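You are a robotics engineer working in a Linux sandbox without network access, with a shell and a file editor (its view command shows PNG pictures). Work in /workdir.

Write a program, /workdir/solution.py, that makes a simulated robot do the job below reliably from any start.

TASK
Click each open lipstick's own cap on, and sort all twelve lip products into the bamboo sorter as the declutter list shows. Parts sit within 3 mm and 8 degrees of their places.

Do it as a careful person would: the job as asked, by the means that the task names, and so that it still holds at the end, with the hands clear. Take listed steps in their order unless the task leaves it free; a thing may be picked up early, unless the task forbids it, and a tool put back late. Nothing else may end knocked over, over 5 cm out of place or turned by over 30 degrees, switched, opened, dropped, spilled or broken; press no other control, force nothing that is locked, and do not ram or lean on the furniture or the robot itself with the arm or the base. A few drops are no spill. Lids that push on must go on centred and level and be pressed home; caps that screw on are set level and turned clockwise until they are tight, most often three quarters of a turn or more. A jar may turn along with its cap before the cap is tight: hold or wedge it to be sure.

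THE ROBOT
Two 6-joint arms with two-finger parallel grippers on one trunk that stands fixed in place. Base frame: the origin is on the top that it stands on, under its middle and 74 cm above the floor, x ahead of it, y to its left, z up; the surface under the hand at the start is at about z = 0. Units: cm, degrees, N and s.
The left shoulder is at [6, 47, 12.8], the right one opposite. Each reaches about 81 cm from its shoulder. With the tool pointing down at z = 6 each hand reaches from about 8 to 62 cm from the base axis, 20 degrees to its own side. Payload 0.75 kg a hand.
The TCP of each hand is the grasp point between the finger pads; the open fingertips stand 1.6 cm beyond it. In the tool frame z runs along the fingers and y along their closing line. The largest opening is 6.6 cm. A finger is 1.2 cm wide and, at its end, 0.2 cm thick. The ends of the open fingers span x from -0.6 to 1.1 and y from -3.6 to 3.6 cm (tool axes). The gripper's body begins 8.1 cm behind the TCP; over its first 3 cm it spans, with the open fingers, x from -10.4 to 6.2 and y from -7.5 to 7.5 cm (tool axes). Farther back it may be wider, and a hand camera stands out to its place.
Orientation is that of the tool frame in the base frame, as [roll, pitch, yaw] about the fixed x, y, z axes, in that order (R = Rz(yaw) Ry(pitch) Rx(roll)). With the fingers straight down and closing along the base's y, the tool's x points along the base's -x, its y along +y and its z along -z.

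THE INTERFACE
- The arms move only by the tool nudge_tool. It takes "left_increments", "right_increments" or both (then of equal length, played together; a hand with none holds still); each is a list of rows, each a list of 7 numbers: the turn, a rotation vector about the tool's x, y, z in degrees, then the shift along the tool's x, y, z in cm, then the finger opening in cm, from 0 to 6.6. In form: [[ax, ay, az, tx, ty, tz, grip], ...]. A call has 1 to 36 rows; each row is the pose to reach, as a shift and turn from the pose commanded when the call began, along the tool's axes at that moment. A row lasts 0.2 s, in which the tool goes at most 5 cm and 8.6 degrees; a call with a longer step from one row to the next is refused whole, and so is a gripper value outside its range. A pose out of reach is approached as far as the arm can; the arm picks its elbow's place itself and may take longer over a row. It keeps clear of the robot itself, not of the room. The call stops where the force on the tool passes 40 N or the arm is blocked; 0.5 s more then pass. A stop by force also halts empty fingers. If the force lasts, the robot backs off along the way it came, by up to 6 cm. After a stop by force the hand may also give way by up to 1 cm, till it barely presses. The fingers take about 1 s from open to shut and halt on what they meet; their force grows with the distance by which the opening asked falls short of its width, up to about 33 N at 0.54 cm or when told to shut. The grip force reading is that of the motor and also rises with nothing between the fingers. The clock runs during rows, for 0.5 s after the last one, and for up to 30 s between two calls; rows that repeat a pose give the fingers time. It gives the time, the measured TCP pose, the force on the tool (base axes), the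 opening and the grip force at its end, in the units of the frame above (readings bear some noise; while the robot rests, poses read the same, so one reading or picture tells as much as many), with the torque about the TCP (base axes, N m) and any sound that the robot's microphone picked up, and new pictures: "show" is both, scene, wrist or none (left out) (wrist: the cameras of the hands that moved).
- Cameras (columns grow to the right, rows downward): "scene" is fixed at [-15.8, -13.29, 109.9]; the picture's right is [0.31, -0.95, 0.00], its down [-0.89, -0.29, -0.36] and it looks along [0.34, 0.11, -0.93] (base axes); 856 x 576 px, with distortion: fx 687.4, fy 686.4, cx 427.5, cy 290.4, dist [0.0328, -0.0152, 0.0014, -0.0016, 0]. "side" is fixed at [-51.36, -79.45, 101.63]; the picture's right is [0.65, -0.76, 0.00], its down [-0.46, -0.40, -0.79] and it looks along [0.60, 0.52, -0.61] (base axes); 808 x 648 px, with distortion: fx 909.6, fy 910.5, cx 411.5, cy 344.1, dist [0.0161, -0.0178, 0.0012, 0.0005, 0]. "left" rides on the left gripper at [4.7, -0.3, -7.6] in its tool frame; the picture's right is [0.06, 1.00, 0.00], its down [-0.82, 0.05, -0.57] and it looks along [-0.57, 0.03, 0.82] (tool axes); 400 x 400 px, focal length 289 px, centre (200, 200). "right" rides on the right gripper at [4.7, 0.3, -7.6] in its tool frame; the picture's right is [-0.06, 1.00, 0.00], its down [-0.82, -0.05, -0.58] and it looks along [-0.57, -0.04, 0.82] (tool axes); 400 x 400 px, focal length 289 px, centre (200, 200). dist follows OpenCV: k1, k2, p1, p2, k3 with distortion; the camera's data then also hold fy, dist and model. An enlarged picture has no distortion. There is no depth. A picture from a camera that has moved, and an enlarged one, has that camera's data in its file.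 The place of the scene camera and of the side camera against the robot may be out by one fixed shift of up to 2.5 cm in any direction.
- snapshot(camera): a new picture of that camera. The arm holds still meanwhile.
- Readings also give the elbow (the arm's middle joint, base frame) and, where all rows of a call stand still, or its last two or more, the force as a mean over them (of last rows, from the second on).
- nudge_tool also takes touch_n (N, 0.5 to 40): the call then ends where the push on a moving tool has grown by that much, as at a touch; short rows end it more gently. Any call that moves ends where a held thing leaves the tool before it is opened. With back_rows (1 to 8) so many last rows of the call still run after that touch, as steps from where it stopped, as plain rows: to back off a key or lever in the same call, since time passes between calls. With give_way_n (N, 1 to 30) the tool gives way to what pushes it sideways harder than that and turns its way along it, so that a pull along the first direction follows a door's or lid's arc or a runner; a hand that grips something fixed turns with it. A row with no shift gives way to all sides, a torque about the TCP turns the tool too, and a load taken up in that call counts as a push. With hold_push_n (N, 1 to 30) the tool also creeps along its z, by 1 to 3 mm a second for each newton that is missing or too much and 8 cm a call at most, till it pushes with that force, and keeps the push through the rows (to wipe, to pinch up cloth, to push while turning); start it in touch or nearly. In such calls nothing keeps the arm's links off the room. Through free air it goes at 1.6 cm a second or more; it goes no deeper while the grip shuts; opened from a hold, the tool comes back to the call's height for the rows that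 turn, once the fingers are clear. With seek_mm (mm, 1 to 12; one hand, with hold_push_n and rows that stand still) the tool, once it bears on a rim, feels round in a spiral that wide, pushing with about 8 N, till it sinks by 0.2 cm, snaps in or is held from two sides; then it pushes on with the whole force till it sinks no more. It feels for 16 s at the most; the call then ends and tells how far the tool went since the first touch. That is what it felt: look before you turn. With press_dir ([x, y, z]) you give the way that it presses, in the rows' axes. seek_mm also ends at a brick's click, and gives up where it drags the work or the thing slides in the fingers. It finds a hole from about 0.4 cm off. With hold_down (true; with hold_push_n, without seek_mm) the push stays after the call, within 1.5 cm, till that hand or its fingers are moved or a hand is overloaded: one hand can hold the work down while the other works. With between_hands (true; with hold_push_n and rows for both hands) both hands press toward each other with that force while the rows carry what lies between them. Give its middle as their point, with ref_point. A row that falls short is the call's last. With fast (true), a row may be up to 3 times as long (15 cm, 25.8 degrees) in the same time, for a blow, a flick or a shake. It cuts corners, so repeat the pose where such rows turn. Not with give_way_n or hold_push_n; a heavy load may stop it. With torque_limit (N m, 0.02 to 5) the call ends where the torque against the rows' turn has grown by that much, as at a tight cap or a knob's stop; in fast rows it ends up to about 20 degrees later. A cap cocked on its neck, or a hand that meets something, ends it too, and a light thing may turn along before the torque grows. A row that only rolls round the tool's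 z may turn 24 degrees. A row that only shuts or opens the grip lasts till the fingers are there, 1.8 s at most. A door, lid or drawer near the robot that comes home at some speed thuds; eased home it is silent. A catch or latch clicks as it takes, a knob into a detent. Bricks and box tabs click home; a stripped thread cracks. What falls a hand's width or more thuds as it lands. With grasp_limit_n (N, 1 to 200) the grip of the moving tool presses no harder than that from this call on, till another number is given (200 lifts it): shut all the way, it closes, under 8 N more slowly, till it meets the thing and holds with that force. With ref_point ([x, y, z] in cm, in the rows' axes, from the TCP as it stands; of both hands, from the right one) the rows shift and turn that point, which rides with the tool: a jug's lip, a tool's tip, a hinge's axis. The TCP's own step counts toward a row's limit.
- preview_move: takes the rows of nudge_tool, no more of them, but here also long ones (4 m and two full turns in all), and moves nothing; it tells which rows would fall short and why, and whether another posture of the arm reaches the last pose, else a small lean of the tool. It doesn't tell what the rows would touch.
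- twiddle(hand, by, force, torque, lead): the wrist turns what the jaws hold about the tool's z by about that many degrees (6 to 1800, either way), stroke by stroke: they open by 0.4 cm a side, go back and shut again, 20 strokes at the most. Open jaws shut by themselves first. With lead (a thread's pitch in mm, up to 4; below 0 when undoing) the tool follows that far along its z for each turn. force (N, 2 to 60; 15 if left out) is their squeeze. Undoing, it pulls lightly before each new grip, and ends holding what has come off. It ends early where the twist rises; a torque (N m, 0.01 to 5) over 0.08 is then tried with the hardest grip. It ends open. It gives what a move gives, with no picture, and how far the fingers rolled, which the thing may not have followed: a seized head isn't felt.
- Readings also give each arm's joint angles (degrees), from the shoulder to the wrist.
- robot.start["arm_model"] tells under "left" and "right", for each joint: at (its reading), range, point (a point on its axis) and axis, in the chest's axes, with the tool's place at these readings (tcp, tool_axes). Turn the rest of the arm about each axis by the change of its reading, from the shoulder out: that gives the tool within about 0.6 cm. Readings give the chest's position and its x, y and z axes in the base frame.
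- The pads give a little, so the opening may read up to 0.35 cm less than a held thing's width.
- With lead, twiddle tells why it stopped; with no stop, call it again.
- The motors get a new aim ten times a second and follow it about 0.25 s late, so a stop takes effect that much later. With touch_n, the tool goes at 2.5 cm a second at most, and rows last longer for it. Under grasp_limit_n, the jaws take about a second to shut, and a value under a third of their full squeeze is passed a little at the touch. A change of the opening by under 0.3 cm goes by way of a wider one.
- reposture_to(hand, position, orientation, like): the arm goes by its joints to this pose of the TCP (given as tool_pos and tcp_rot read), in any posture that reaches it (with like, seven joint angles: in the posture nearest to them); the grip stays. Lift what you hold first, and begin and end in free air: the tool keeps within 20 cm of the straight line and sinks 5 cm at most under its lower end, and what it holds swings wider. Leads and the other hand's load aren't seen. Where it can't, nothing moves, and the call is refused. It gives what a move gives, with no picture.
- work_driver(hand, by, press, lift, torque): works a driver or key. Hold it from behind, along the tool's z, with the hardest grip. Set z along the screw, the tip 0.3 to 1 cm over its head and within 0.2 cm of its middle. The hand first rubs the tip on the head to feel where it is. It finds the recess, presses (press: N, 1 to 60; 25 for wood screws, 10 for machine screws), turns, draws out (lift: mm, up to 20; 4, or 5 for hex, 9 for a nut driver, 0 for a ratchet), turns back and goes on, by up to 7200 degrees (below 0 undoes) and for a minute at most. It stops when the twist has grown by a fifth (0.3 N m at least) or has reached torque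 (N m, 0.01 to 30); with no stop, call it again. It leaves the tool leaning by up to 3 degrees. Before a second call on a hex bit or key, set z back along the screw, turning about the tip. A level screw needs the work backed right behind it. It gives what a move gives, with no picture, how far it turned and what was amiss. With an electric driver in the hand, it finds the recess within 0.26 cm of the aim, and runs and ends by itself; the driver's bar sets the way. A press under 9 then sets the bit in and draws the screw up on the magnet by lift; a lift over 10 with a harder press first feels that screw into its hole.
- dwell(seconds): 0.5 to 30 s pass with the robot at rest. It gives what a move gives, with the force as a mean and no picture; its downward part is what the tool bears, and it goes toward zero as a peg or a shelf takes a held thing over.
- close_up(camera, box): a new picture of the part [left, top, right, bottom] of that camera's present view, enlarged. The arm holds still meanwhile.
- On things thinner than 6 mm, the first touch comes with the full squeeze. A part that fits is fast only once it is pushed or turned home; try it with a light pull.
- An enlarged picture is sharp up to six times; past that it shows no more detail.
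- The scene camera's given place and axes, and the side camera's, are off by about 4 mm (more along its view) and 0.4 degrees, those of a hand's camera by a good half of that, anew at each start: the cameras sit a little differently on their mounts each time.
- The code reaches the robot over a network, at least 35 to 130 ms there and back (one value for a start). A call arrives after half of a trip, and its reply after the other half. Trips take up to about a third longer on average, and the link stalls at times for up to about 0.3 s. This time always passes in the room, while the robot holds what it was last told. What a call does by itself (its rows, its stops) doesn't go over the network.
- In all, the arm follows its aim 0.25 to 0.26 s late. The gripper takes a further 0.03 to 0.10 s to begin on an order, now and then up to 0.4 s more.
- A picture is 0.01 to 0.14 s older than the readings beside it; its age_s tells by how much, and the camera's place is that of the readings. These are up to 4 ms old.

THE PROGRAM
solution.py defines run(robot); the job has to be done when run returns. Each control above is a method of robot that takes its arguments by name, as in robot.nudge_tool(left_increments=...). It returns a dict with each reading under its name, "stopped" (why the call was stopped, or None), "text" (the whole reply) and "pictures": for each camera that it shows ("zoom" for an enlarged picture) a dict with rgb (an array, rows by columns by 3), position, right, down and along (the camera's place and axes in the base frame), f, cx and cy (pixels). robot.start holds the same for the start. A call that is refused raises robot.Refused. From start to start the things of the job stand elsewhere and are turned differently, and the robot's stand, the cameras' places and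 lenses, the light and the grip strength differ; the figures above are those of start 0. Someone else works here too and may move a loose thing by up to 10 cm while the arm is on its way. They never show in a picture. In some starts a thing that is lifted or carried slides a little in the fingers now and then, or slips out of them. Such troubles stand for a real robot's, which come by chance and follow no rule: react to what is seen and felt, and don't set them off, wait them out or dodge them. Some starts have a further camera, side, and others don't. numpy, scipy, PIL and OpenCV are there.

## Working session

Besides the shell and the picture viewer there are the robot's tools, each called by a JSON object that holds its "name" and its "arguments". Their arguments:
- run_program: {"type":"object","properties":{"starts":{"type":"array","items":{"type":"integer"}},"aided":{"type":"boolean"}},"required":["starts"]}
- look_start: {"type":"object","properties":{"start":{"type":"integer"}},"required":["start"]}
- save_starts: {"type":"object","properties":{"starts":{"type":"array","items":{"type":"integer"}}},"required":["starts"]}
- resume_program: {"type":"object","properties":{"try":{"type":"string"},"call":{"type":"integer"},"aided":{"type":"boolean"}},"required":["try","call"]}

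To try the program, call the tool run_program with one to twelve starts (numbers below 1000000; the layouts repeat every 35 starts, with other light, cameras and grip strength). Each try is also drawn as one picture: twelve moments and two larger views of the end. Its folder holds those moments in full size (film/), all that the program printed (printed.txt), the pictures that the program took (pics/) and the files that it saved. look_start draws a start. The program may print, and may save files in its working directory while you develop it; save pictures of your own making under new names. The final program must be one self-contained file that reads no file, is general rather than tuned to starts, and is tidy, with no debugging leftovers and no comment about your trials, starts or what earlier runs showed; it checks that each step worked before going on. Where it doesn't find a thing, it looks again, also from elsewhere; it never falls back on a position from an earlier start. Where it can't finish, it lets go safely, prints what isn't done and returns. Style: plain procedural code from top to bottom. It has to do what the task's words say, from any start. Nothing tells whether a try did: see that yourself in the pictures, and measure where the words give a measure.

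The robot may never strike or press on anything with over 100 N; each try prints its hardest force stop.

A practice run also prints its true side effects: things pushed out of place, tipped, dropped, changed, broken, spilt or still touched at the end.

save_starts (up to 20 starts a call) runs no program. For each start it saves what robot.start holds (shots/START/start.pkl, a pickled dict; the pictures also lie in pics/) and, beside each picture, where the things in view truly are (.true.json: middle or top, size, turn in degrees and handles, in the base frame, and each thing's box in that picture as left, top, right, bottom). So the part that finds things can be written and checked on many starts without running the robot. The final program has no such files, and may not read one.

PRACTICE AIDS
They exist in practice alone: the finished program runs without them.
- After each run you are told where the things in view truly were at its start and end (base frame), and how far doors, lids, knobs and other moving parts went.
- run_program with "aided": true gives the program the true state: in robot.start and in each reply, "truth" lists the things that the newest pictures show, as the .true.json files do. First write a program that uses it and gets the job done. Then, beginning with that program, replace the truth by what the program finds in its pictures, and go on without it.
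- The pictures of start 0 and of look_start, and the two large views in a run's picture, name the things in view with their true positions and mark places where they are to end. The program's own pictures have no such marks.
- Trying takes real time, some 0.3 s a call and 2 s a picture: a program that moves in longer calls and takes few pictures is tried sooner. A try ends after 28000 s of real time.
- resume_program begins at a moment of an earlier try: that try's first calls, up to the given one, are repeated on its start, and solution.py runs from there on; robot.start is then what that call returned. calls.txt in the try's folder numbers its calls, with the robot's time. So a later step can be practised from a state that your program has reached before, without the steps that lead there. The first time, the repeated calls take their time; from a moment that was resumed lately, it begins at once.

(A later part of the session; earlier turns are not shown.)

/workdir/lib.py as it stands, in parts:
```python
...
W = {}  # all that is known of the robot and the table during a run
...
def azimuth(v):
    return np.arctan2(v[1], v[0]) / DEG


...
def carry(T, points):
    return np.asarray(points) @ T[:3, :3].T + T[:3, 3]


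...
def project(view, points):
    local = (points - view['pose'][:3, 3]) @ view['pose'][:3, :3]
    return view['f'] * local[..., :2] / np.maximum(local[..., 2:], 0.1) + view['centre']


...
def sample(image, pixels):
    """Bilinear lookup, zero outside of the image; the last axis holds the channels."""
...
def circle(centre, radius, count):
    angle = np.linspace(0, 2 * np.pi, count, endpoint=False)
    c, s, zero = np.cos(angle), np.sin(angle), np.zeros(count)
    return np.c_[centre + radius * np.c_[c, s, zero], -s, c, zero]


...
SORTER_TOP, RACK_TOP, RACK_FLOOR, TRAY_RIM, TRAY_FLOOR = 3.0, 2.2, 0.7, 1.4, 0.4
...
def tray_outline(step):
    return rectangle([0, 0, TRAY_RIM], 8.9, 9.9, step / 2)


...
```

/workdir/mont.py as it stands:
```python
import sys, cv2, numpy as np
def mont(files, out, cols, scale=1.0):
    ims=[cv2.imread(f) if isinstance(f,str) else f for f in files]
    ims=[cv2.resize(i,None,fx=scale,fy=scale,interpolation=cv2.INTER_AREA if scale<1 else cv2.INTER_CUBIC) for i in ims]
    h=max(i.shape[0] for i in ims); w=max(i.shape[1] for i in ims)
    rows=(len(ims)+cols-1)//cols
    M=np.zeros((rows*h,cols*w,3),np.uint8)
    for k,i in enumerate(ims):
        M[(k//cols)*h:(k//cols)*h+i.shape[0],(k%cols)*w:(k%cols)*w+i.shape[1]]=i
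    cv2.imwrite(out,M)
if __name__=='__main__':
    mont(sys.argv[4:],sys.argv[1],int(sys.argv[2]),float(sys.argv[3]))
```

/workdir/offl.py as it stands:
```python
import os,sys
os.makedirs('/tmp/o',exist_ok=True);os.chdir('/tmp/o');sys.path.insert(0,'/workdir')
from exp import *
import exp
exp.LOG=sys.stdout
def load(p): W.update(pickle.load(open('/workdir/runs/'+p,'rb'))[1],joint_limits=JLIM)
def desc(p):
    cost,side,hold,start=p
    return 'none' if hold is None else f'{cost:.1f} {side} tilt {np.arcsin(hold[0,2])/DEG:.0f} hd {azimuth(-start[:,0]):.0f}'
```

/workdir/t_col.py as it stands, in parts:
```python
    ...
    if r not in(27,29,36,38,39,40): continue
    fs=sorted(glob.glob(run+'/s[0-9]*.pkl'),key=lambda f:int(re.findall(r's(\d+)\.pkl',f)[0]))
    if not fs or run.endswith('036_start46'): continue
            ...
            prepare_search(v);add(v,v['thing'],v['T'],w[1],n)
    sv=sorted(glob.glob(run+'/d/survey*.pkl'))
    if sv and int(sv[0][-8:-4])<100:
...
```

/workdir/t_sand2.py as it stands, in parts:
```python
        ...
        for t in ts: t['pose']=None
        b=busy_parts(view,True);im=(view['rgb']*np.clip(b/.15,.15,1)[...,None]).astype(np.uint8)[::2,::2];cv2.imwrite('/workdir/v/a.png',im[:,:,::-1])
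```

View /workdir/runs/057_start2145/film.png

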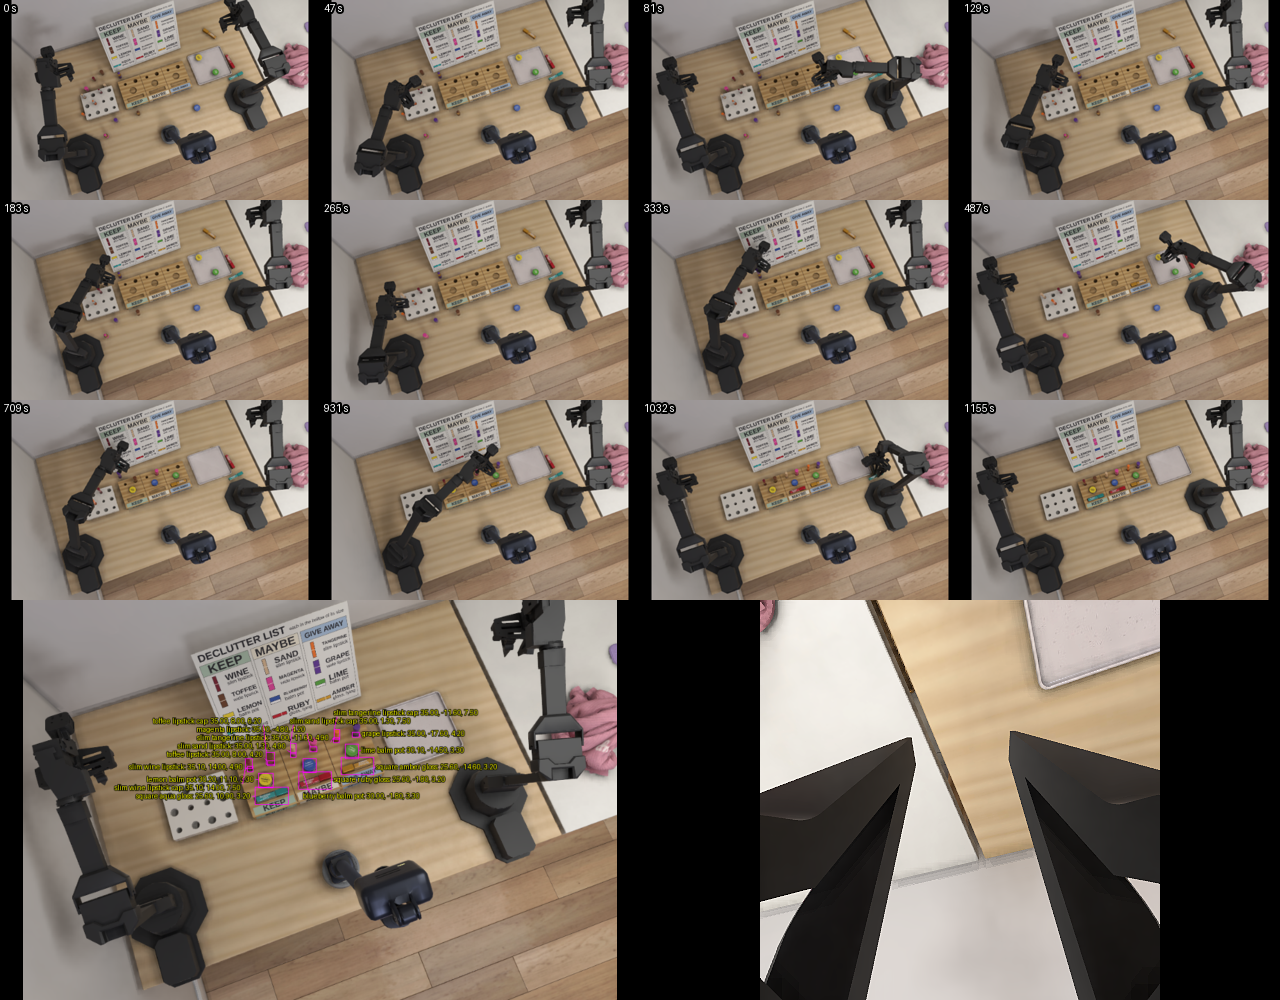

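```bash
cd /workdir && cat src/40_fixtures.py && cat src/80_job.py && head -12 runs/057_start2145/log.txt | cut -c1-250
```

```text
# ---------------------------------------------------------------------------
# The sorter, the rack, the tray and the list
# ---------------------------------------------------------------------------

SORTER_TOP, RACK_TOP, RACK_FLOOR, TRAY_RIM, TRAY_FLOOR = 3.0, 2.2, 0.7, 1.4, 0.4
FOOTPRINT = {'sorter': (8.2, 19.5), 'rack': (7.5, 9.0), 'tray': (8.9, 9.9)}  # half sizes
TABLE = np.array([[-2, -1.3], [39, 59]])  # its middle and half size, from the sorter
SECTION_NAMES = ('KEEP', 'MAYBE', 'GIVE AWAY')
PRODUCT_NAMES = {'slim': 'slim lipstick', 'wide': 'wide lipstick', 'pot': 'balm pot', 'gloss': 'gloss'}
SECTIONS = (12.8, 0.0, -12.8)  # along the sorter's y
HOLLOW_FLOOR = {'slim': 0.8, 'wide': 0.8, 'pot': 2.1, 'gloss': 2.35}
HOLLOWS = {'slim': (5.6, 3.0), 'wide': (5.6, -3.0), 'pot': (0.7, 0.0), 'gloss': (-3.8, 0.0)}
MOUTH = {'slim': 0.82, 'wide': 1.12, 'pot': 1.97}
RACK_HOLES = [((u, v), 'slim' if size == 's' else 'wide')
              for u, row in ((5.2, 'swsw'), (0, 'wssw'), (-5.2, 'swws'))
              for v, size in zip((6.9, 2.3, -2.3, -6.9), row)]
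SHEET = pose(ry(-60 * DEG), [0, 0, 0])  # x up the sheet, y to its left, from the middle of its foot
SHEET_CORNERS = CORNERS * [15.1, 21.2, 0] + [14.85, 0, 0]
COLUMNS = (13.7, 0.0, -13.7)
ICONS = {'slim': (20.8, 4.05, (0.7, 0.25)), 'wide': (15.3, 4.05, (0.6, 0.5)),  # a coloured patch: up, left, half size
         'pot': (9.45, 4.05, (0.3, 1.0)), 'gloss': (3.65, 4.9, (0.25, 0.7))}


def sorter_outline(step):
    parts = [rectangle([0, 0, SORTER_TOP], 8.2, 19.5, 2 * step)]
    for middle in SECTIONS:
        for kind, radius in MOUTH.items():
            u, v = HOLLOWS[kind]
            parts.append(circle([u, middle + v, SORTER_TOP], radius, int(10 * radius / step)))
        parts.append(rectangle([HOLLOWS['gloss'][0], middle, SORTER_TOP], 1.0, 4.8, step))
        parts.append(rectangle([-6.68, middle, SORTER_TOP], 1.09, 5.92, step))
    for v in (6.5, 6.3, -6.3, -6.5):
        parts.append(segment([8, v, SORTER_TOP], [-8, v, SORTER_TOP], step))
    return np.vstack(parts)


def rack_outline(step):
    holes = [circle([u, v, RACK_TOP], MOUTH[kind], int(10 * MOUTH[kind] / step)) for (u, v), kind in RACK_HOLES]
    return np.vstack(holes + [rectangle([0, 0, RACK_TOP], 7.5, 9.0, step)])


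def tray_outline(step):
    return rectangle([0, 0, TRAY_RIM], 8.9, 9.9, step / 2)


def list_outline(step):
    parts = [rectangle([14.85, 0, 0], 14.85, 21, step)]
    for middle in COLUMNS:
        parts += [rectangle([13.3, middle, 0], 12.6, 6.5, step),
                  segment([22.7, middle - 6.5, 0], [22.7, middle + 6.5, 0], step),
                  rectangle([19.7, middle + 4.05, 0], 2.35, 0.55, step / 2),
                  rectangle([14.3, middle + 4.05, 0], 2.1, 0.87, step / 2),
                  rectangle([9.4, middle + 4.05, 0], 0.72, 1.55, step / 2),
                  rectangle([3.65, middle + 4.05, 0], 0.6, 2.2, step / 2)]
    return placed(SHEET, np.vstack(parts))


def base_plate_outline(eye):
    """The outer edges of the arms' octagonal base plates, as seen from the eye."""
    parts = []
    for side, angle in itertools.product(SIDES, range(-135, 136, 45)):
        out, along = rz(angle * DEG)[:, 0], rz(angle * DEG)[:, 1]
        middle = SHOULDER[side] * [1, 1, 0] + 10.2 * out
        middle[2] = 0 if (eye - middle) @ out > 0 else 0.85
        parts.append(segment(middle - 3.8 * along, middle + 3.8 * along, 0.4))
    return np.vstack(parts)


FIXTURES = {  # outline, and the stretch of x, y and yaw in which to search
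    'sorter': (sorter_outline, (18, 48), (-14, 18), (-30, 30)),
    'rack': (rack_outline, (20, 50), (20, 52), (-180, 180)),
    'tray': (tray_outline, (18, 52), (-46, -14), (-90, 90)),
    'list': (list_outline, (34, 62), (-18, 16), (-24, 24)),
}


def search_fixture(view, name):
    """The fixture's pose on the table, and the share of its outline that the picture bears out."""
    outline, xs, ys, yaws = FIXTURES[name]
    grid = np.stack(np.meshgrid(np.arange(*xs, 0.5), np.arange(*ys, 0.5), 0), -1).reshape(-1, 1, 3)
    middle = grid.mean((0, 1))
    scale = pixels_per_cm(view, middle)
    field, coarse, found = edge_field(view, 0.25 * scale), outline(2.0), []
    camera = view['pose'][:3, :3]
    local_grid = (grid @ camera).astype(np.float32)
    for yaw in np.arange(*yaws, 3.0 if name == 'rack' else 2.0):
        turned = placed(flat(0, 0, yaw), coarse)
        normals = drawn(view, placed(pose(np.eye(3), middle), turned))[1].astype(np.float32)
        local = local_grid + ((turned[:, :3] - view['pose'][:3, 3]) @ camera).astype(np.float32)
        pixels = np.stack([local[..., i] / local[..., 2] * float(view['f']) + float(view['centre'][i])
                           for i in (0, 1)], -1)
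        scores = edge_support(field, pixels, normals).mean(1)
        found.append((scores.max(), *grid[scores.argmax(), 0, :2], yaw))
    fits = [fit_fixture(view, name, flat(*start[1:]), 0.6 * scale) for start in sorted(found)[-4:]]
    return max(fits, key=lambda fit: fit[1])


def fit_fixture(view, name, start, reach):
    outline = FIXTURES[name][0](0.5)

    def moved(x):
        return start @ flat(*x)

    x, share, count, _ = fit_edges(view, lambda x: drawn(view, placed(moved(x), outline)), [2, 2, 5],
                                   np.geomspace(max(reach, 2.5), 2.5, 5))
    return moved(x), share * min(1, count / (0.5 * len(outline)))


def fit_camera(view, outline, spread, reach):
    """The camera's pose from a known outline, with the share on edges, count and information."""
    def draw(x):
        return drawn(dict(view, pose=view['pose'] @ twist(x)), outline)

    x, share, count, information = fit_edges(view, draw, spread, np.geomspace(reach, 2, 6))
    return view['pose'] @ twist(x), share, count, information


# ---------------------------------------------------------------------------
# The job
# ---------------------------------------------------------------------------

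# Each a place over the sorter, a heading and a tilt.
CALIBRATION_VIEWS = ((-3, 14, 18, 80, 5), (-6, 11, 15, 35, 0), (1, 10, 15, 125, -5),
                     (-2, 17, 14, 85, 25), (5, 24, 16, 105, 10), (-9, 13, 20, 10, 0), (-9, -2, 14, 60, 15))
RACK_VIEWS = ((10, (-4, 0, 17)), (-70, (-1, 4, 17)))
SEARCH_VIEWS = ((10, 24), (45, 24), (85, 24), (85, 40), (50, 42), (15, 42))  # bearing and reach from a shoulder


def begin(robot):
    pictures = robot.start['pictures']
    W.update(robot=robot, read={}, width={}, things=[], clicks=0, table_colours={}, permitted={},
             opening=dict.fromkeys(SIDES, OPEN), held=dict.fromkeys(SIDES), sightings={side: [] for side in SIDES},
             calibration={side: np.zeros(len(CALIBRATION_SPREAD)) for side in SIDES})
    remember(robot.start)
    W['aim'] = dict(W['read'])
    W['joint_limits'] = {side: (np.delete(robot.start['arm_model'][side]['range'], 2, 0) + [2, -2]).T * DEG
                         for side in SIDES}
    W['mount'] = {side: inv(W['read'][side]) @ given_pose(pictures[side]) for side in SIDES}
    W['scene_pose'] = given_pose(pictures['scene'])
    W['lens'] = {camera: {'f': picture['f'], 'centre': np.array([picture['cx'], picture['cy']]),
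                          'size': np.array(picture['rgb'].shape[1::-1])} for camera, picture in pictures.items()}


def table_view():
    return scene_view([[x, y, z] for x in (-4, 66) for y in (-60, 60) for z in (0, 7)], 16)


def find_fixtures():
    """Finds the sorter, the rack, the tray, the list and the scene camera's true place."""
    view = scene_view()
    view['pose'], W['sorter'] = place_scene_camera(view, search_fixture(view, 'sorter')[0])
    W['scene_pose'] = view['pose']
    for name in ('rack', 'tray', 'list'):
        W[name] = search_fixture(view, name)[0]
    view = table_view()
    view['pose'], W['sorter'] = place_scene_camera(view, W['sorter'])
    W['scene_pose'], W['table'] = view['pose'], W['sorter']
    check_fixtures(view)
    note_colour_cast(view)


def check_fixtures(view):
    for name in FIXTURES:
        T, share = fit_fixture(view, name, W[name], 6)
        if share < 0.5:
            T, share = max((T, share + 0.1), search_fixture(view, name), key=lambda fit: fit[1])
        trace('fixture', name, share, T[:2, 3])
        if share < 0.35:
            raise Setback(f'the {name} cannot be seen')
        W[name] = T


def calibrate_arm(side):
    """Looks at the sorter and the rack from several postures, to learn where hand and camera truly are."""
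    sign, found = 1 if side == 'left' else -1, 0
    views = [('sorter', tool_pose(carry(W['sorter'], [u, sign * v, z]), -sign * heading, tilt))
             for u, v, z, heading, tilt in CALIBRATION_VIEWS]
    if side == 'left':
        views += [('rack', tool_pose(W['rack'][:3, 3] + shift, heading, 0)) for heading, shift in RACK_VIEWS]
    W['opening'][side] = 4.0
    for name, T in views:
        if strain(side, T) == np.inf or crowding(side, T, 4.0, ()) > 0:
            continue
        travel(side, T)
        view = hand_view(side)
        if found < 2:
            sight_fingers(view)
            view['pose'] = tool(side) @ camera_on_tool(side)
        found += sight_fixture(view, name, 4 if found else 11)
        note_colour_cast(dict(view, pose=tool(side) @ camera_on_tool(side)))
    trace('calibration', side, found, W['calibration'][side])
    park(side)
    if found < 3:
        raise Setback(f'the {side} hand does not see the sorter')


def missing():
    return [thing for thing in W['things'] if not known(thing)]


def search_with_hands():
    """Looks for missing things with the hands' cameras, all over the table; first where they last were."""
    places = [thing['last_place'] for thing in missing() if thing['last_place'] is not None]

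    def remoteness(T):
        return min((norm(T[:2, 3] - place[:2]) for place in places), default=0)

    views = {side: sorted((search_pose(side, *view) for view in SEARCH_VIEWS), key=remoteness) for side in SIDES}
    for side in sorted(SIDES, key=lambda side: remoteness(views[side][0])):
        for T in views[side]:
            if missing() and strain(side, T) < np.inf and crowding(side, T, OPEN, ()) < np.inf:
                park(other_side(side))
                W['opening'][side] = 0 if W['held'][side] else OPEN
                travel(side, T)
                find_things(look_at(side), missing())
                trace('found', side, T[:2, 3])


def search_pose(side, bearing, reach):
    bearing *= -1 if side == 'left' else 1
    return tool_pose(tucked(side, bearing, reach, 21)[:3, 3], bearing, -12)


def check_seated(gloss):
    """A gloss that is not well centred in its hollow may rest on the rim. It is then noted so, to be placed again."""
    seat = hollow('gloss', gloss['section'])
    T = refit(look_at('scene', bounds('gloss', seat, 1.8)), gloss, seat, 1.0)[2]
    along, across, _ = carry(inv(T), seat[:3, 3])
    trace('seated', gloss['name'], along, across)
    if max(abs(along), 0.8 * abs(across)) > 0.17 + 0.03 * gloss['reseated']:
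        rise = (SORTER_TOP - HOLLOW_FLOOR['gloss']) * np.clip(abs(along) / 0.3, 0.55, 1)
        gloss['pose'] = T @ pose(ry(np.copysign(rise / 2 / GLOSS[0], along)), rise / 2 * UP)
        gloss['reseated'] += 1


def survey():
    """Checks that everything is where it is thought to be, and finds what is not."""
    for side in SIDES:
        park(side)
    view = table_view()
    check_fixtures(view)
    prepare_search(view)
    if 'first_edges' in W:
        view['earlier'] = W['first_edges']
    W.setdefault('first_edges', view['field'])
    nearby = np.array([[x, y, 0] for x in (-0.2, 0, 0.2) for y in (-0.2, 0, 0.2)])
    for thing in W['things']:
        if thing['pose'] is not None and likeness(view, thing, thing['pose'], nearby).max() < 0.8 * FAINT:
            lose(thing)
    trace('checked', view)
    if missing():
        find_things(view, missing())
        trace('found', 'scene')
        search_with_hands()
    for thing in W['things']:
        if thing['shape'] == 'gloss' and is_sorted(thing):
            check_seated(thing)


def regroup():
    """After a setback: makes sure of what each hand holds."""
    for side in SIDES:
        anchor(side)
        if W['held'][side] and not gripping(side):
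            W['held'][side] = None
        if W['held'][side]:
            lift(side, max(0.5, TRAVEL_HEIGHT - carry(tool(side), loaded_hand(side))[:, 2].min()))
            try:
                sight_held(side)
            except Setback:
                put_away(side)
        else:
            set_opening(side, max(W['opening'][side], W['width'][side] + 0.6))


def free_arms():
    """When the usual way up keeps failing, lets the robot find its own way to postures high over the table."""
    for side in SIDES:
        reposture(side, tucked(side, np.clip(joints(side)[0] / DEG, -70, 70), 32, 30))


def set_up():
    """Parks the arms, finds the fixtures, calibrates the arms and reads the list. Tells whether that worked."""
    for attempt in range(3):
        try:
            for side in SIDES:
                anchor(side)
                swing(side, [shifted(parked(side), -3 * attempt * UP)])
            find_fixtures()
            for side in SIDES:
                calibrate_arm(side)
            read_list()
            return True
        except (Setback, W['robot'].Refused) as setback:
            print('Setback:', setback)
    return False


def doubt_the_rest():
    """Forgets where the things are that no step is found for, as they may be mistaken. Tells whether there were any."""
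    doubtful = [thing for thing in W['things']
                if thing['pose'] is not None and not is_sorted(thing) and not thing['refuted']]
    for thing in doubtful:
        forget(thing)
    return bool(doubtful)


def work():
    """Takes step after step, till a fresh look at the table shows nothing more that can be done."""
    upset, surveyed, stalls = True, False, 0
    for _ in range(80):
        try:
            if upset:
                stalls += 1
                if stalls > 9:
                    return
                if stalls > 3:
                    free_arms()
                regroup()
                survey()
                upset, surveyed, stalls = False, True, 0
            trace('step')
            place, lipstick, thing = choose_step()
            if thing:
                surveyed = False
                do_step(place, lipstick, thing)
            elif surveyed and not doubt_the_rest():
                return
            else:
                upset = True
        except (Setback, W['robot'].Refused) as setback:
            print('Setback:', setback)
            trace('setback', setback)
            upset = True


def finish():
    """Lets go of anything still held, draws both hands back and tells what is not done."""
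    for side in SIDES:
        try:
            if W['held'][side]:
                put_away(side)
            park(side)
        except (Setback, W['robot'].Refused) as setback:
            print(f'The {side} hand is not clear:', setback)
    undone = [thing for thing in W['things'] if 'cap' not in thing['shape'] and not is_sorted(thing)]
    for thing in undone:
        print('Not done:', thing['name'], 'is not',
              'sorted' if thing['shape'] == thing['kind'] else 'capped and not sorted')
    if not undone:
        print('All six caps are on and all twelve products are in the sorter.')


def run(robot):
    begin(robot)
    if not set_up():
        print('Not done: nothing is capped or sorted, because the table could not be made out.')
        return
    work()
    finish()
[14|38] fixture sorter 0.96 [29.34 -1.8 ]
[14|38] fixture rack 0.80 [29.97 30.59]
[14|38] fixture tray 0.78 [ 30.56 -35.2 ]
[14|38] fixture list 0.67 [45.93 -3.13]
[30|102] calibration left 8 [-0.48  0.78  0.01  1.08  0.99  0.27  0.   -0.12  0.23 -0.04  0.09 -0.    0.01 -0.1  -0.16 -0.04 -0.12 -0.4   0.55 -0.03 -0.   -0.15 -0.84]
[45|141] calibration right 7 [-0.48  0.21  0.04  1.9  -0.46  1.72 -0.   -0.14  0.03 -0.03 -0.01 -0.    0.02 -0.    0.08 -0.15 -0.04  0.6  -0.09 -0.16 -0.    0.19 -0.38]
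[60|174] fixture sorter 0.95 [29.34 -1.79]
[60|174] fixture rack 0.78 [29.97 30.59]
[60|174] fixture tray 0.79 [ 30.55 -35.21]
[60|174] fixture list 0.67 [45.93 -3.13]
[60|175] checked wine:NONE wineC:NONE toffee:NONE toffeeC:NONE lemon:NONE aqua:NONE sand:NONE sandC:NONE magenta:NONE magentaC:NONE blueberry:NONE ruby:NONE tangerine:NONE tangerineC:NONE grape:NONE grapeC:NONE lime:NONE amber:NONE
[61|194] borne grapeC 0.88 0.94 [17.37 25.1   0.  ] 
```

```bash
cd /workdir && cat src/50_calibration.py && cat src/30_vision.py; ls shots | tr '\n' ' '
```

```text
# ---------------------------------------------------------------------------
# Cameras and their calibration
# ---------------------------------------------------------------------------

CALIBRATION_SPREAD = np.array([1.5, 1.5, 1.5, 2.5, 2.5, 1.5,  # joint offsets
                               0.01, 0.7, 0.7, 0.5, 0.7, 0.01,  # bending
                               0.25, 0.25, 0.25, 0.2, 0.2, 0.2,  # the camera on its mount
                               0.2, 0.2, 0.03, 0.5, 0.5])  # the foot's shift and tilt


def camera_on_tool(side, calibration=None):
    return W['mount'][side] @ twist((W['calibration'][side] if calibration is None else calibration)[12:18])


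def hand_view(side, around=None):
    """A picture from the hand's camera, enlarged to the given points if there are any."""
    if around is None:
        picture = call('snapshot', camera=side)['pictures'][side]
    else:
        pixels = project({'pose': tool(side) @ camera_on_tool(side), **W['lens'][side]},
                         np.asarray(around)).clip(0, 400)
        size = np.clip(np.ptp(pixels, axis=0).max(), 67, 400)
        corner = np.clip((pixels.min(0) + pixels.max(0) - size) / 2, 0, 400 - size)
        picture = call('close_up', camera=side, box=[int(v) for v in (*corner, *(corner + size))])['pictures']['zoom']
    view = make_view(picture['rgb'], tool(side) @ camera_on_tool(side), picture['f'], picture['cx'], picture['cy'])
    view.update(camera=side, read=W['read'][side], tool=tool(side))
    if around is not None:
        view['scale'] = pixels_per_cm(view, np.mean(around, 0))
    for sign, (near, far) in itertools.product((1, -1), ((1.65, -1), (-1, -4.5))):
        finger = np.vstack([finger_section(z, W['width'][side]) for z in (near, far)]) * [1, sign, 1]
        hide(view, carry(view['tool'], finger))
    return view


def hide(view, points):
    """Marks the part of the picture that a body with these corners covers."""
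    paint(view['hidden'].view(np.uint8), project(view, points), 1)


def scene_view(around=None, detail=34):
    """A picture from the scene camera. Round given points it is pieced together at detail pixels per cm."""
    lens = {'pose': W['scene_pose'], **W['lens']['scene']}
    size = lens['size']
    if around is None:
        picture = call('close_up', camera='scene', box=[0, 0, *size.tolist()])['pictures']['zoom']
        return dict(make_view(picture['rgb'], lens['pose'], picture['f'], picture['cx'], picture['cy']), camera='scene')
    pixels = np.clip(project(lens, np.asarray(around, float)), 0, size)
    low, high = pixels.min(0), pixels.max(0)
    zoom = np.clip(detail / pixels_per_cm(lens, np.mean(around, 0)), 1, 6)
    counts = np.maximum(1, np.ceil((high - low) * zoom / size - 0.15)).astype(int)
    cell = (high - low) / counts
    f, centre = lens['f'] * zoom, (lens['centre'] - low) * zoom
    rgb = np.zeros((*np.ceil((high - low) * zoom).astype(int)[::-1], 3), np.uint8)
    covered = np.zeros(rgb.shape[:2], bool)
    for index in itertools.product(*map(range, counts)):
        box = np.clip([low + cell * index - 5, low + cell * (np.array(index) + 1) + 5], 0, size)
        picture = call('close_up', camera='scene', box=box.round().astype(int).ravel().tolist())['pictures']['zoom']
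        k = f / picture['f']
        affine = np.c_[k * np.eye(2), centre - 0.5 - k * (np.array([picture['cx'], picture['cy']]) - 0.5)]
        inside = cv2.warpAffine(np.full(picture['rgb'].shape[:2], 255, np.uint8), affine, rgb.shape[1::-1]) == 255
        rgb[inside] = cv2.warpAffine(picture['rgb'], affine, rgb.shape[1::-1], flags=cv2.INTER_CUBIC,
                                     borderMode=cv2.BORDER_REPLICATE)[inside]
        covered |= inside
    return dict(make_view(rgb, lens['pose'], f, *centre), camera='scene', hidden=~covered)


def place_scene_camera(view, sorter):
    """Fits the scene camera to the base plates and the sorter together; returns the poses of camera and sorter."""
    plates, outline = base_plate_outline(view['pose'][:3, 3]), sorter_outline(0.5)
    scale = pixels_per_cm(view, sorter[:3, 3])
    steps = np.arange(-3.5, 3.6, 0.25)
    shifts = np.stack(np.meshgrid(steps, steps, 0), -1).reshape(-1, 1, 3)
    support = edge_support(edge_field(view, 0.2 * scale), project(view, plates[:, :3] - shifts), drawn(view, plates)[1])
    shift = shifts[support.mean(1).argmax(), 0]
    camera, sorter = shifted(view['pose'], shift), shifted(sorter, shift)

    def draw(x):
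        return drawn(dict(view, pose=camera @ twist(x[:6])),
                     np.vstack([plates, placed(sorter @ flat(*x[6:]), outline)]))

    x = fit_edges(view, draw, [0.4] * 3 + [2] * 6, np.geomspace(max(0.9 * scale, 3), 2, 8))[0]
    return camera @ twist(x[:6]), sorter @ flat(*x[6:])


def find_hand_camera(view, outline, span):
    """Searches turns of the camera of up to span degrees for the outline, then fits its pose."""
    field, sparse = edge_field(view, 2.5), outline[::3]
    angles = np.arange(-span, span + 0.1, 0.7)
    turns = Rotation.from_rotvec([[a, b, 0] for a in angles for b in angles], degrees=True).as_matrix()
    found = []
    for roll, nearer in itertools.product(np.linspace(-span, span, 7) * 0.6, np.linspace(-span, span, 3) / 8):
        camera = view['pose'] @ twist([0, 0, roll, 0, 0, nearer])
        pixels, normals = drawn(dict(view, pose=camera), sparse)
        near = (np.abs(pixels - 200) < 260).all(1)
        local = carry(inv(camera), sparse[near, :3]) @ turns
        pixels = view['f'] * local[..., :2] / local[..., 2:] + view['centre']
        scores = edge_support(field, pixels, normals[near]).sum(1)
        found.append((scores.max(), camera @ pose(turns[scores.argmax()], 0)))
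    starts = sorted(found, key=lambda item: item[0])[-2:]
    gradients(view)
    fits = [fit_camera(dict(view, pose=start), outline, [5, 5, 5, 3, 3, 3], 7) for _, start in starts]
    return max(fits, key=lambda fit: fit[1] * fit[2])


def finger_outline(opening):
    """The fingers' edges that stand out against the table, in the tool's frame."""
    tip, corner = np.array([-0.14, opening / 2, 1.6]), np.array([0.83, opening / 2, 1.6])
    edges = np.vstack([segment(tip, corner, 0.04), segment(tip, tip + [-1.31, 0.36, -3.6], 0.1),
                       segment(corner + [0, 0.2, 0], corner + [0.53, 1.33, -2.6], 0.1)])
    return np.vstack([edges, edges * [1, -1, 1, 1, -1, 1]])


def add_sighting(side, read, camera, information):
    """Notes where a hand's camera was found: in the room at these readings or, without any, on the tool."""
    noise = inv(information) + np.diag([0.15, 0.15, 0.1, 0.04, 0.04, 0.04]) ** 2
    W['sightings'][side].append((read, camera, np.linalg.cholesky(inv(noise)).T))

    def residuals(calibration):
        out = [calibration / CALIBRATION_SPREAD]
        for read, camera, weight in W['sightings'][side]:
            carrier = np.eye(4) if read is None else true_pose(side, read, calibration)
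            out.append(weight @ untwist(inv(camera) @ carrier @ camera_on_tool(side, calibration)))
        return np.concatenate(out)

    W['calibration'][side] = least_squares(residuals, W['calibration'][side], loss='soft_l1', f_scale=2.5, max_nfev=6).x


def sight_fingers(view):
    side, outline = view['camera'], finger_outline(W['width'][view['camera']])
    view = dict(view, pose=camera_on_tool(side), hidden=np.zeros_like(view['hidden']))
    view['pose'] = shifted(view['pose'], -slide_onto_edges(view, outline, 0.6))
    camera, share, _, information = fit_camera(view, outline, [0.4, 0.4, 0.4, 0.3, 0.3, 0.3], 8)
    if share > 0.5:
        add_sighting(side, None, camera, information / 4)


def sight_fixture(view, name, span):
    """Adds what a hand's picture shows of a fixture to the calibration. Tells whether it was found."""
    camera, share, count, information = find_hand_camera(view, placed(W[name], FIXTURES[name][0](0.4)), span)
    found = share > 0.55 and count > 120
    if found:
        add_sighting(view['camera'], view['read'], camera, information / (1 if name == 'sorter' else 4))
    return found


# ---------------------------------------------------------------------------
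# Pictures and the fitting of outlines to them
# ---------------------------------------------------------------------------

def given_pose(picture):
    axes = np.c_[picture['right'], picture['down'], picture['along']]
    return pose(Rotation.from_matrix(axes).as_matrix(), picture['position'])


def make_view(rgb, camera_pose, f, cx, cy):
    """A pinhole picture. 'log' is its logarithm, in which shade is only an offset."""
    return {'rgb': rgb, 'log': np.log(rgb.astype(np.float32) + 6), 'pose': camera_pose, 'f': f,
            'centre': np.array([cx - 0.5, cy - 0.5]), 'hidden': np.zeros(rgb.shape[:2], bool),
            'scale': f * max(-camera_pose[2, 2], 0.3) / camera_pose[2, 3]}  # about so many pixels per cm on the table


def project(view, points):
    local = (points - view['pose'][:3, 3]) @ view['pose'][:3, :3]
    return view['f'] * local[..., :2] / np.maximum(local[..., 2:], 0.1) + view['centre']


def sight_line(view, pixel):
    xy = (np.asarray(pixel) - view['centre']) / view['f']
    return np.concatenate([xy, np.ones_like(xy[..., :1])], -1) @ view['pose'][:3, :3].T


def at_height(view, pixel, z):
    line = sight_line(view, pixel)
    return view['pose'][:3, 3] + line * (z - view['pose'][2, 3]) / line[..., 2:]


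def pixels_per_cm(view, point):
    return view['f'] / max((point - view['pose'][:3, 3]) @ view['pose'][:3, 2], 1.0)


def sample(image, pixels):
    """Bilinear lookup, zero outside of the image; the last axis holds the channels."""
    count = pixels.size // 2
    padded = np.zeros((count // 1024 + 1, 1024, 2), np.float32)
    padded.reshape(-1, 2)[:count] = pixels.reshape(-1, 2)
    values = cv2.remap(image, padded, None, cv2.INTER_LINEAR)
    values = values.reshape(padded.size // 2, -1)
    return values[:count].reshape(*pixels.shape[:-1], values.shape[1])


def in_sight(view, pixels):
    height, width = view['hidden'].shape
    column = np.clip(pixels[..., 0], 0, width - 1).astype(int)
    row = np.clip(pixels[..., 1], 0, height - 1).astype(int)
    return ((pixels > 2) & (pixels < [width - 3, height - 3])).all(-1) & ~view['hidden'][row, column]


def paint(image, pixels, value):
    cv2.fillConvexPoly(image, cv2.convexHull(np.clip(pixels, -9000, 9000).astype(np.int32)), value)


def gradients(view):
    if 'gradients' not in view:
        smooth = cv2.GaussianBlur(view['log'], (0, 0), 0.9)
        view['gradients'] = [cv2.Sobel(smooth, cv2.CV_32F, dx, 1 - dx, scale=1 / 8) for dx in (1, 0)]
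    return view['gradients']


def edge_field(view, blur):
    """Edge directions as doubled angles, with a strength that saturates, spread over blur pixels."""
    gx, gy = gradients(view)
    field = np.dstack([(gx * gx - gy * gy).sum(2), (2 * gx * gy).sum(2)])
    field /= norm(field, axis=2, keepdims=True) + 0.035 ** 2
    field[view['hidden']] = 0
    return cv2.GaussianBlur(field, (0, 0), blur) * max(1.0, 0.7 * blur)


def drawn(view, outline):
    """Pixels and unit normals of an outline, given as rows of a point and its tangent."""
    pixels = project(view, outline[..., :3])
    along = unit(project(view, outline[..., :3] + 0.01 * outline[..., 3:6]) - pixels)
    return pixels, np.stack([along[..., 1], -along[..., 0]], -1)


def edge_support(field, pixels, normals):
    seen = sample(field, pixels)
    nx, ny = normals[..., 0], normals[..., 1]
    return seen[..., 0] * (nx * nx - ny * ny) + seen[..., 1] * 2 * nx * ny


def slide_onto_edges(view, outline, span):
    """The shift across the line of sight, of up to span, that brings the outline onto the most edges."""
    scale = pixels_per_cm(view, outline[:, :3].mean(0))
    blur = max(1.5, span * scale / 16)
    steps = np.arange(-16, 17) * span / 16
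    shifts = np.stack(np.meshgrid(steps, steps), -1).reshape(-1, 2)
    pixels, normals = drawn(view, outline[::1 + len(outline) // 250])
    support = edge_support(edge_field(view, blur), pixels + scale * shifts[:, None], normals).mean(1)
    return view['pose'][:3, :2] @ shifts[(support * (1 - 0.15 * (norm(shifts, axis=1) / span) ** 2)).argmax()]


def fit_edges(view, draw, spread, reaches):
    """Moves the outline draw(x) onto the nearest edges, from x = 0 with a prior of that spread.

    Returns x, the share of the visible outline that lies on an edge, the number of visible
    points and the information matrix of x.
    """
    gx, gy = gradients(view)
    x, prior = np.zeros(len(spread)), np.diag(1 / np.asarray(spread, float) ** 2)
    for reach in reaches:
        pixels, normals = draw(x)
        seen = in_sight(view, pixels)
        if seen.sum() < 8:
            return x, 0.0, 0, prior
        pixels, normals = pixels[seen], normals[seen]
        slope = np.stack([((draw(x + 1e-3 * step)[0][seen] - pixels) * normals).sum(1) * 1e3
                          for step in np.eye(len(x))], 1)
        steps = np.linspace(-reach, reach, 33)
        probes = pixels[:, None] + steps[:, None] * normals[:, None]
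        dx, dy, nx, ny = sample(gx, probes), sample(gy, probes), normals[:, None, :1], normals[:, None, 1:]
        across = norm(dx * nx + dy * ny, axis=2) - 0.7 * norm(dx * ny - dy * nx, axis=2)
        across *= in_sight(view, probes)
        peaks = np.zeros_like(across)
        peaks[:, 1:-1] = across[:, 1:-1] * (across[:, 1:-1] >= np.maximum(across[:, :-2], across[:, 2:]))
        best = (np.sqrt(np.maximum(peaks, 0)) * np.exp(-(steps / reach) ** 2)).argmax(1)
        offset, strength = steps[best], np.clip(peaks[np.arange(len(best)), best] / 0.04, 0, 1)
        change = np.zeros(len(x))
        for scale in (1.0, 0.5, 0.3, 0.25, 0.25):
            weight = strength / (1 + ((offset - slope @ change) / (scale * reach)) ** 2)
            information = slope.T @ (weight[:, None] * slope) + prior
            change = np.linalg.solve(information, slope.T @ (weight * offset) - prior @ x)
        x = x + change
    on_edge = (np.abs(offset - slope @ change) < 0.5 * reaches[-1]) & (strength > 0.3)
    return x, on_edge.mean(), len(offset), information


def circle(centre, radius, count):
    angle = np.linspace(0, 2 * np.pi, count, endpoint=False)
    c, s, zero = np.cos(angle), np.sin(angle), np.zeros(count)
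    return np.c_[centre + radius * np.c_[c, s, zero], -s, c, zero]


def segment(a, b, step):
    a, b = np.asarray(a, float), np.asarray(b, float)
    count = max(2, int(norm(b - a) / step))
    return np.c_[a + np.outer((np.arange(count) + 0.5) / count, b - a), np.tile(unit(b - a), (count, 1))]


def rectangle(centre, half_x, half_y, step):
    corners = np.asarray(centre) + np.array([[1, -1, 0], [1, 1, 0], [-1, 1, 0], [-1, -1, 0]]) * [half_x, half_y, 0]
    return np.vstack([segment(corners[i - 1], corners[i], step) for i in range(4)])


def placed(T, outline):
    return np.c_[carry(T, outline[:, :3]), outline[:, 3:6] @ T[:3, :3].T]
0 1 10 1000 1001 1002 1003 1004 1005 1006 1007 1008 1009 1010 1011 1012 1013 1014 1015 1016 1017 1018 1019 11 12 13 14 15 16 17 18 19 2 20 21 22 23 24 25 26 27 28 29 3 30 31 32 33 34 4 5 6 7 8 9 
```

```bash
cd /workdir && export OMP_NUM_THREADS=1 OPENBLAS_NUM_THREADS=1 && ls shots/10 shots/10/pics; python3 - <<'E'
import json,glob
for s in list(range(35)):
    fs=glob.glob(f'shots/{s}/**/*scene*.true.json',recursive=True)
    d=json.load(open(fs[0]))
    L=d if isinstance(d,list) else d.get('things',d)
    for t in (L if isinstance(L,list) else L.values()):
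        if 'tray' in str(t.get('name','')) or 'dish' in str(t.get('name','')): print(s,t)
E
for f in runs/05[3-7]_*/log.txt; do echo $f $(grep "fixture tray" $f | head -1); done
```

```text
shots/10:
pics
start.pkl

shots/10/pics:
000_left.json
000_left.png
000_left.true.json
000_right.json
000_right.png
000_right.true.json
000_scene.json
000_scene.png
000_scene.true.json
000_side.json
000_side.png
000_side.true.json
runs/053_start2125/log.txt [14|38] fixture tray 0.90 [ 35.12 -30.66]
runs/053_start2127/log.txt [11|28] fixture tray 0.81 [ 25.49 -30.43]
runs/053_start2128/log.txt [17|45] fixture tray 0.72 [ 35.95 -30.19]
runs/053_start2129/log.txt [14|38] fixture tray 0.79 [ 35.06 -30.48]
runs/054_start2129/log.txt [395|895] fixture tray 0.80 [ 35.05 -30.48]
runs/055_start2130/log.txt [17|41] fixture tray 0.92 [ 35.86 -35.57]
runs/055_start2131/log.txt [17|42] fixture tray 0.72 [ 35.5 -35.07]
runs/055_start2132/log.txt [13|37] fixture tray 0.71 [ 35.94 -30.06]
runs/055_start2133/log.txt [14|35] fixture tray 0.51 [ 35.88 -34.15]
runs/056_start2134/log.txt [13|56] fixture tray 0.74 [ 36.92 -34.68]
runs/056_start2142/log.txt [14|50] fixture tray 0.53 [ 35.83 -36.19]
runs/056_start2146/log.txt [14|51] fixture tray 0.51 [ 35.62 -30.04]
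runs/056_start2159/log.txt [11|51] fixture tray 0.94 [ 35.52 -35.46]
runs/057_start2134/log.txt [13|45] fixture tray 0.73 [ 36.92 -34.67]
runs/057_start2143/log.txt [14|39] fixture tray 0.94 [ 35.49 -30.61]
runs/057_start2144/log.txt [13|38] fixture tray 0.80 [ 35.66 -30.48]
runs/057_start2145/log.txt [14|38] fixture tray 0.78 [ 30.56 -35.2 ]
```

```bash
cd /workdir && export OMP_NUM_THREADS=1 OPENBLAS_NUM_THREADS=1 && sed -n 1,200p exp.py | head -120; cat dm.py
```

```text
from lib import *
import lib, pickle, time, os
np.set_printoptions(linewidth=220,suppress=True,precision=2)
os.makedirs('d',exist_ok=True);LOG=open('log.txt','w');T0=time.time();N=[0,0];LAST={}
NAMES={('slim',0):'wine',('slim',1):'sand',('slim',2):'tangerine',('wide',0):'toffee',('wide',1):'magenta',('wide',2):'grape',('pot',0):'lemon',('pot',1):'blueberry',('pot',2):'lime',('gloss',0):'aqua',('gloss',1):'ruby',('gloss',2):'amber'}
JLIM={s:(np.array([[-175,175],[-104,70],[2,178],[-175,175],[-105,126],[-175,175.]])+[2,-2]).T*DEG for s in SIDES}
def short(t): return NAMES[t['kind'],t['section']]+'C'*('cap' in t['shape'])
def by(n): return next(t for t in W['things'] if short(t)==n)
def log(*a): print(f'[{N[1]}|{time.time()-T0:.0f}]',*[f'{x:.2f}' if isinstance(x,(float,np.floating)) else x for x in a],file=LOG,flush=True)
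def keep(v,name): pickle.dump({k:x for k,x in v.items() if k not in('log','gradients','tones','field','busy','spots')},open(name+'.pkl','wb'))
def picture(name,view,pts):
    im=view['rgb'].copy();im[view['hidden']]=im[view['hidden']]//2+[60,0,60]
    for u in project(view,pts):
        if np.abs(u).max()<9000: cv2.circle(im,(int((u[0]+.5)*16),int((u[1]+.5)*16)),11,(0,255,255),-1,cv2.LINE_AA,4)
    cv2.putText(im,f'{N[1]} {name}',(3,14),0,.5,(255,255,0));cv2.imwrite(f'd/{N[1]:04d}.jpg',im[:,:,::-1]);keep(view,f'd/{N[1]:04d}')
def trace(what,*a):
    if what in('locate','held','borne'):
        t,view,T,score,share=a;view['T']=T;view['thing']={k:x for k,x in t.items() if k!='cap'};picture(f'{what} {short(t)} {score:.2f} {share:.2f}',view,outline_of(t['shape'],T,view['pose'][:3,3],.15)[:,:3])
        log(what,short(t),score,share,*((T[:3,3],'' if upright(T) else 'lying') if what=='borne' else (T[:3,3],'moved',T[:3,3]-t['pose'][:3,3]) if what=='locate' else ('change',untwist(pose(np.eye(3),-GRIP)@inv(view['tool'])@T@inv(t['in_hand'])@pose(np.eye(3),GRIP)))))
    elif what=='hollow': picture('hollow',a[0],a[1][:,:3]);log(what,*a[2:])
    elif what=='plan':
        t,cost,side,hold,start,place=a;log('== plan',short(t),cost,side,*(() if hold is None else ('tilt',np.arctan2(hold[0,2],-hold[2,2])/DEG,'heading',azimuth(-start[:,0]),start[:3,3])),'->',place[:3,3])
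    elif what in('found','checked'):
        if what=='checked': cv2.imwrite(f'd/survey{N[1]:04d}.jpg',a[0]['rgb'][:,:,::-1]);keep(a[0],f'd/survey{N[1]:04d}');a=()
        log(what,*a,*[f"{short(t)}:"+('held' if holder(t) else 'NONE' if t['pose'] is None else '' if upright(t['pose']) else 'L') for t in W['things'] if t['pose'] is None or not upright(t['pose'])])
    elif what=='rather':
        if a[1]>.45: log(what,*a)
    elif what=='hue':
        if a[1]<.05: log(what,*a)
    elif what=='step': save(f's{N[1]}')
    else: log(what,*a)
lib.trace=trace
_call=lib.call
def call(name,**k):
    N[1]+=1;r=_call(name,**k);LAST.clear();LAST.update(r)
    for key in r:
        if 'out of reach' in key: log('!! short',r[key])
    if r.get('stopped') or r.get('heard'): log('!!',name,r.get('stopped'),r.get('heard'))
    return r
lib.call=call
def save(name='W'): pickle.dump((N[1],{k:v for k,v in W.items() if k!='robot'}),open(name+'.pkl','wb'))
def resume(robot,path):
    N[1],w=pickle.load(open('/workdir/runs/'+path,'rb'));W.update(w);W['robot']=robot;remember(robot.start)
    for s in SIDES: W['calibration'][s]=np.r_[W['calibration'][s],0,0][:23]
    W.setdefault('scene_pose',W.get('room_pose',{}).get('scene'));W.setdefault('table',W['sorter']);W.setdefault('clicks',0);W.setdefault('permitted',{});W.setdefault('joint_limits',JLIM)
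    for t in W['things']:
        for k,v in dict(tried=[],setbacks=0,fumbles=0,cleared=False,misses=0,last_place=None,reseated=0).items(): t.setdefault(k,v)
def setup(robot):
    begin(robot);v=find_fixtures();read_list(v);find_things(v,W['things'])
    log(*[f"{short(t)}:{t.get('score',0):.2f}" for t in W['things']])
    for s in SIDES: calibrate_arm(s)
    save()
JL=open('joints.txt','w');_play=lib.play
def play(side,aims,**k):
    try: return _play(side,aims,**k)
    finally: print(N[1],side,sys._getframe(1).f_code.co_name,LAST.get('time_s'),*np.round(np.r_[inverse(side,W['aim'][side])/DEG,joints(side)/DEG,LAST.get(side+'_contact_force',[0,0,0]),W['width'][side]],2),file=JL,flush=True)
import sys
lib.play=play
class Enough(Exception): pass
def limit(seconds=1e9,setbacks=99):
    old=lib.trace;n=[0]
    def t(what,*a):
        old(what,*a);n[0]+=what=='setback'
        if what=='step' and (time.time()-T0>seconds or n[0]>=setbacks): raise Enough
    lib.trace=t
import sys,glob,cv2
from mont import mont
# dm.py RUN START n n-m ...   (or several groups separated by /)
fs=[]
for g in ' '.join(sys.argv[1:]).split(' / '):
    a=g.split();r=f'runs/{int(a[0]):03d}_start{a[1]}';al=sorted(glob.glob(r+'/d/[0-9]*.jpg'))
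    for x in a[2:]:
        lo,hi=(x.split('-')*2)[:2];fs+=[f for f in al if int(lo)<=int(f[-8:-4])<=int(hi)]
print(len(fs));mont(fs[:20],'v/a.png',5,1)
```

```bash
cd /workdir && export OMP_NUM_THREADS=1 OPENBLAS_NUM_THREADS=1 && cat > /tmp/t2.py <<'E'
import sys; sys.path.insert(0,'/workdir')
from offl import *
import glob
tiles=[]
for r in sorted(glob.glob('/workdir/runs/05[3567]_*')):
    sv=sorted(glob.glob(r+'/d/survey*.pkl'))
    st=sorted(glob.glob(r+'/s[0-9]*.pkl'),key=lambda f:int(os.path.basename(f)[1:-4]))
    if not sv or not st: continue
    load(os.path.relpath(st[0],'/workdir/runs'))
    v=pickle.load(open(sv[0],'rb'))
    g=np.arange(-13,13,1/15.)
    P=np.stack(np.meshgrid(-g,-g,TRAY_RIM,indexing='ij'),-1)[:,:,0]
    im=sample(v['rgb'].astype(np.float32),project(v,carry(W['tray'],P.reshape(-1,3)))).reshape(len(g),len(g),3).astype(np.uint8).copy()
    for p in tray_outline(1.5)[:,:3]:
        cv2.circle(im,(int((13-p[1])*15),int((13-p[0])*15)),1,(0,255,255),-1)
    cv2.putText(im,os.path.basename(r)+' %.0f'%azimuth(W['tray'][:3,0]),(3,14),0,.5,(255,255,0))
    tiles.append(im)
while len(tiles)%4: tiles.append(0*tiles[0])
cv2.imwrite('/workdir/v/a.png',np.vstack([np.hstack(tiles[i:i+4]) for i in range(0,len(tiles),4)])[:,:,::-1])
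E
python3 /tmp/t2.py
```

```text
(no output)
```

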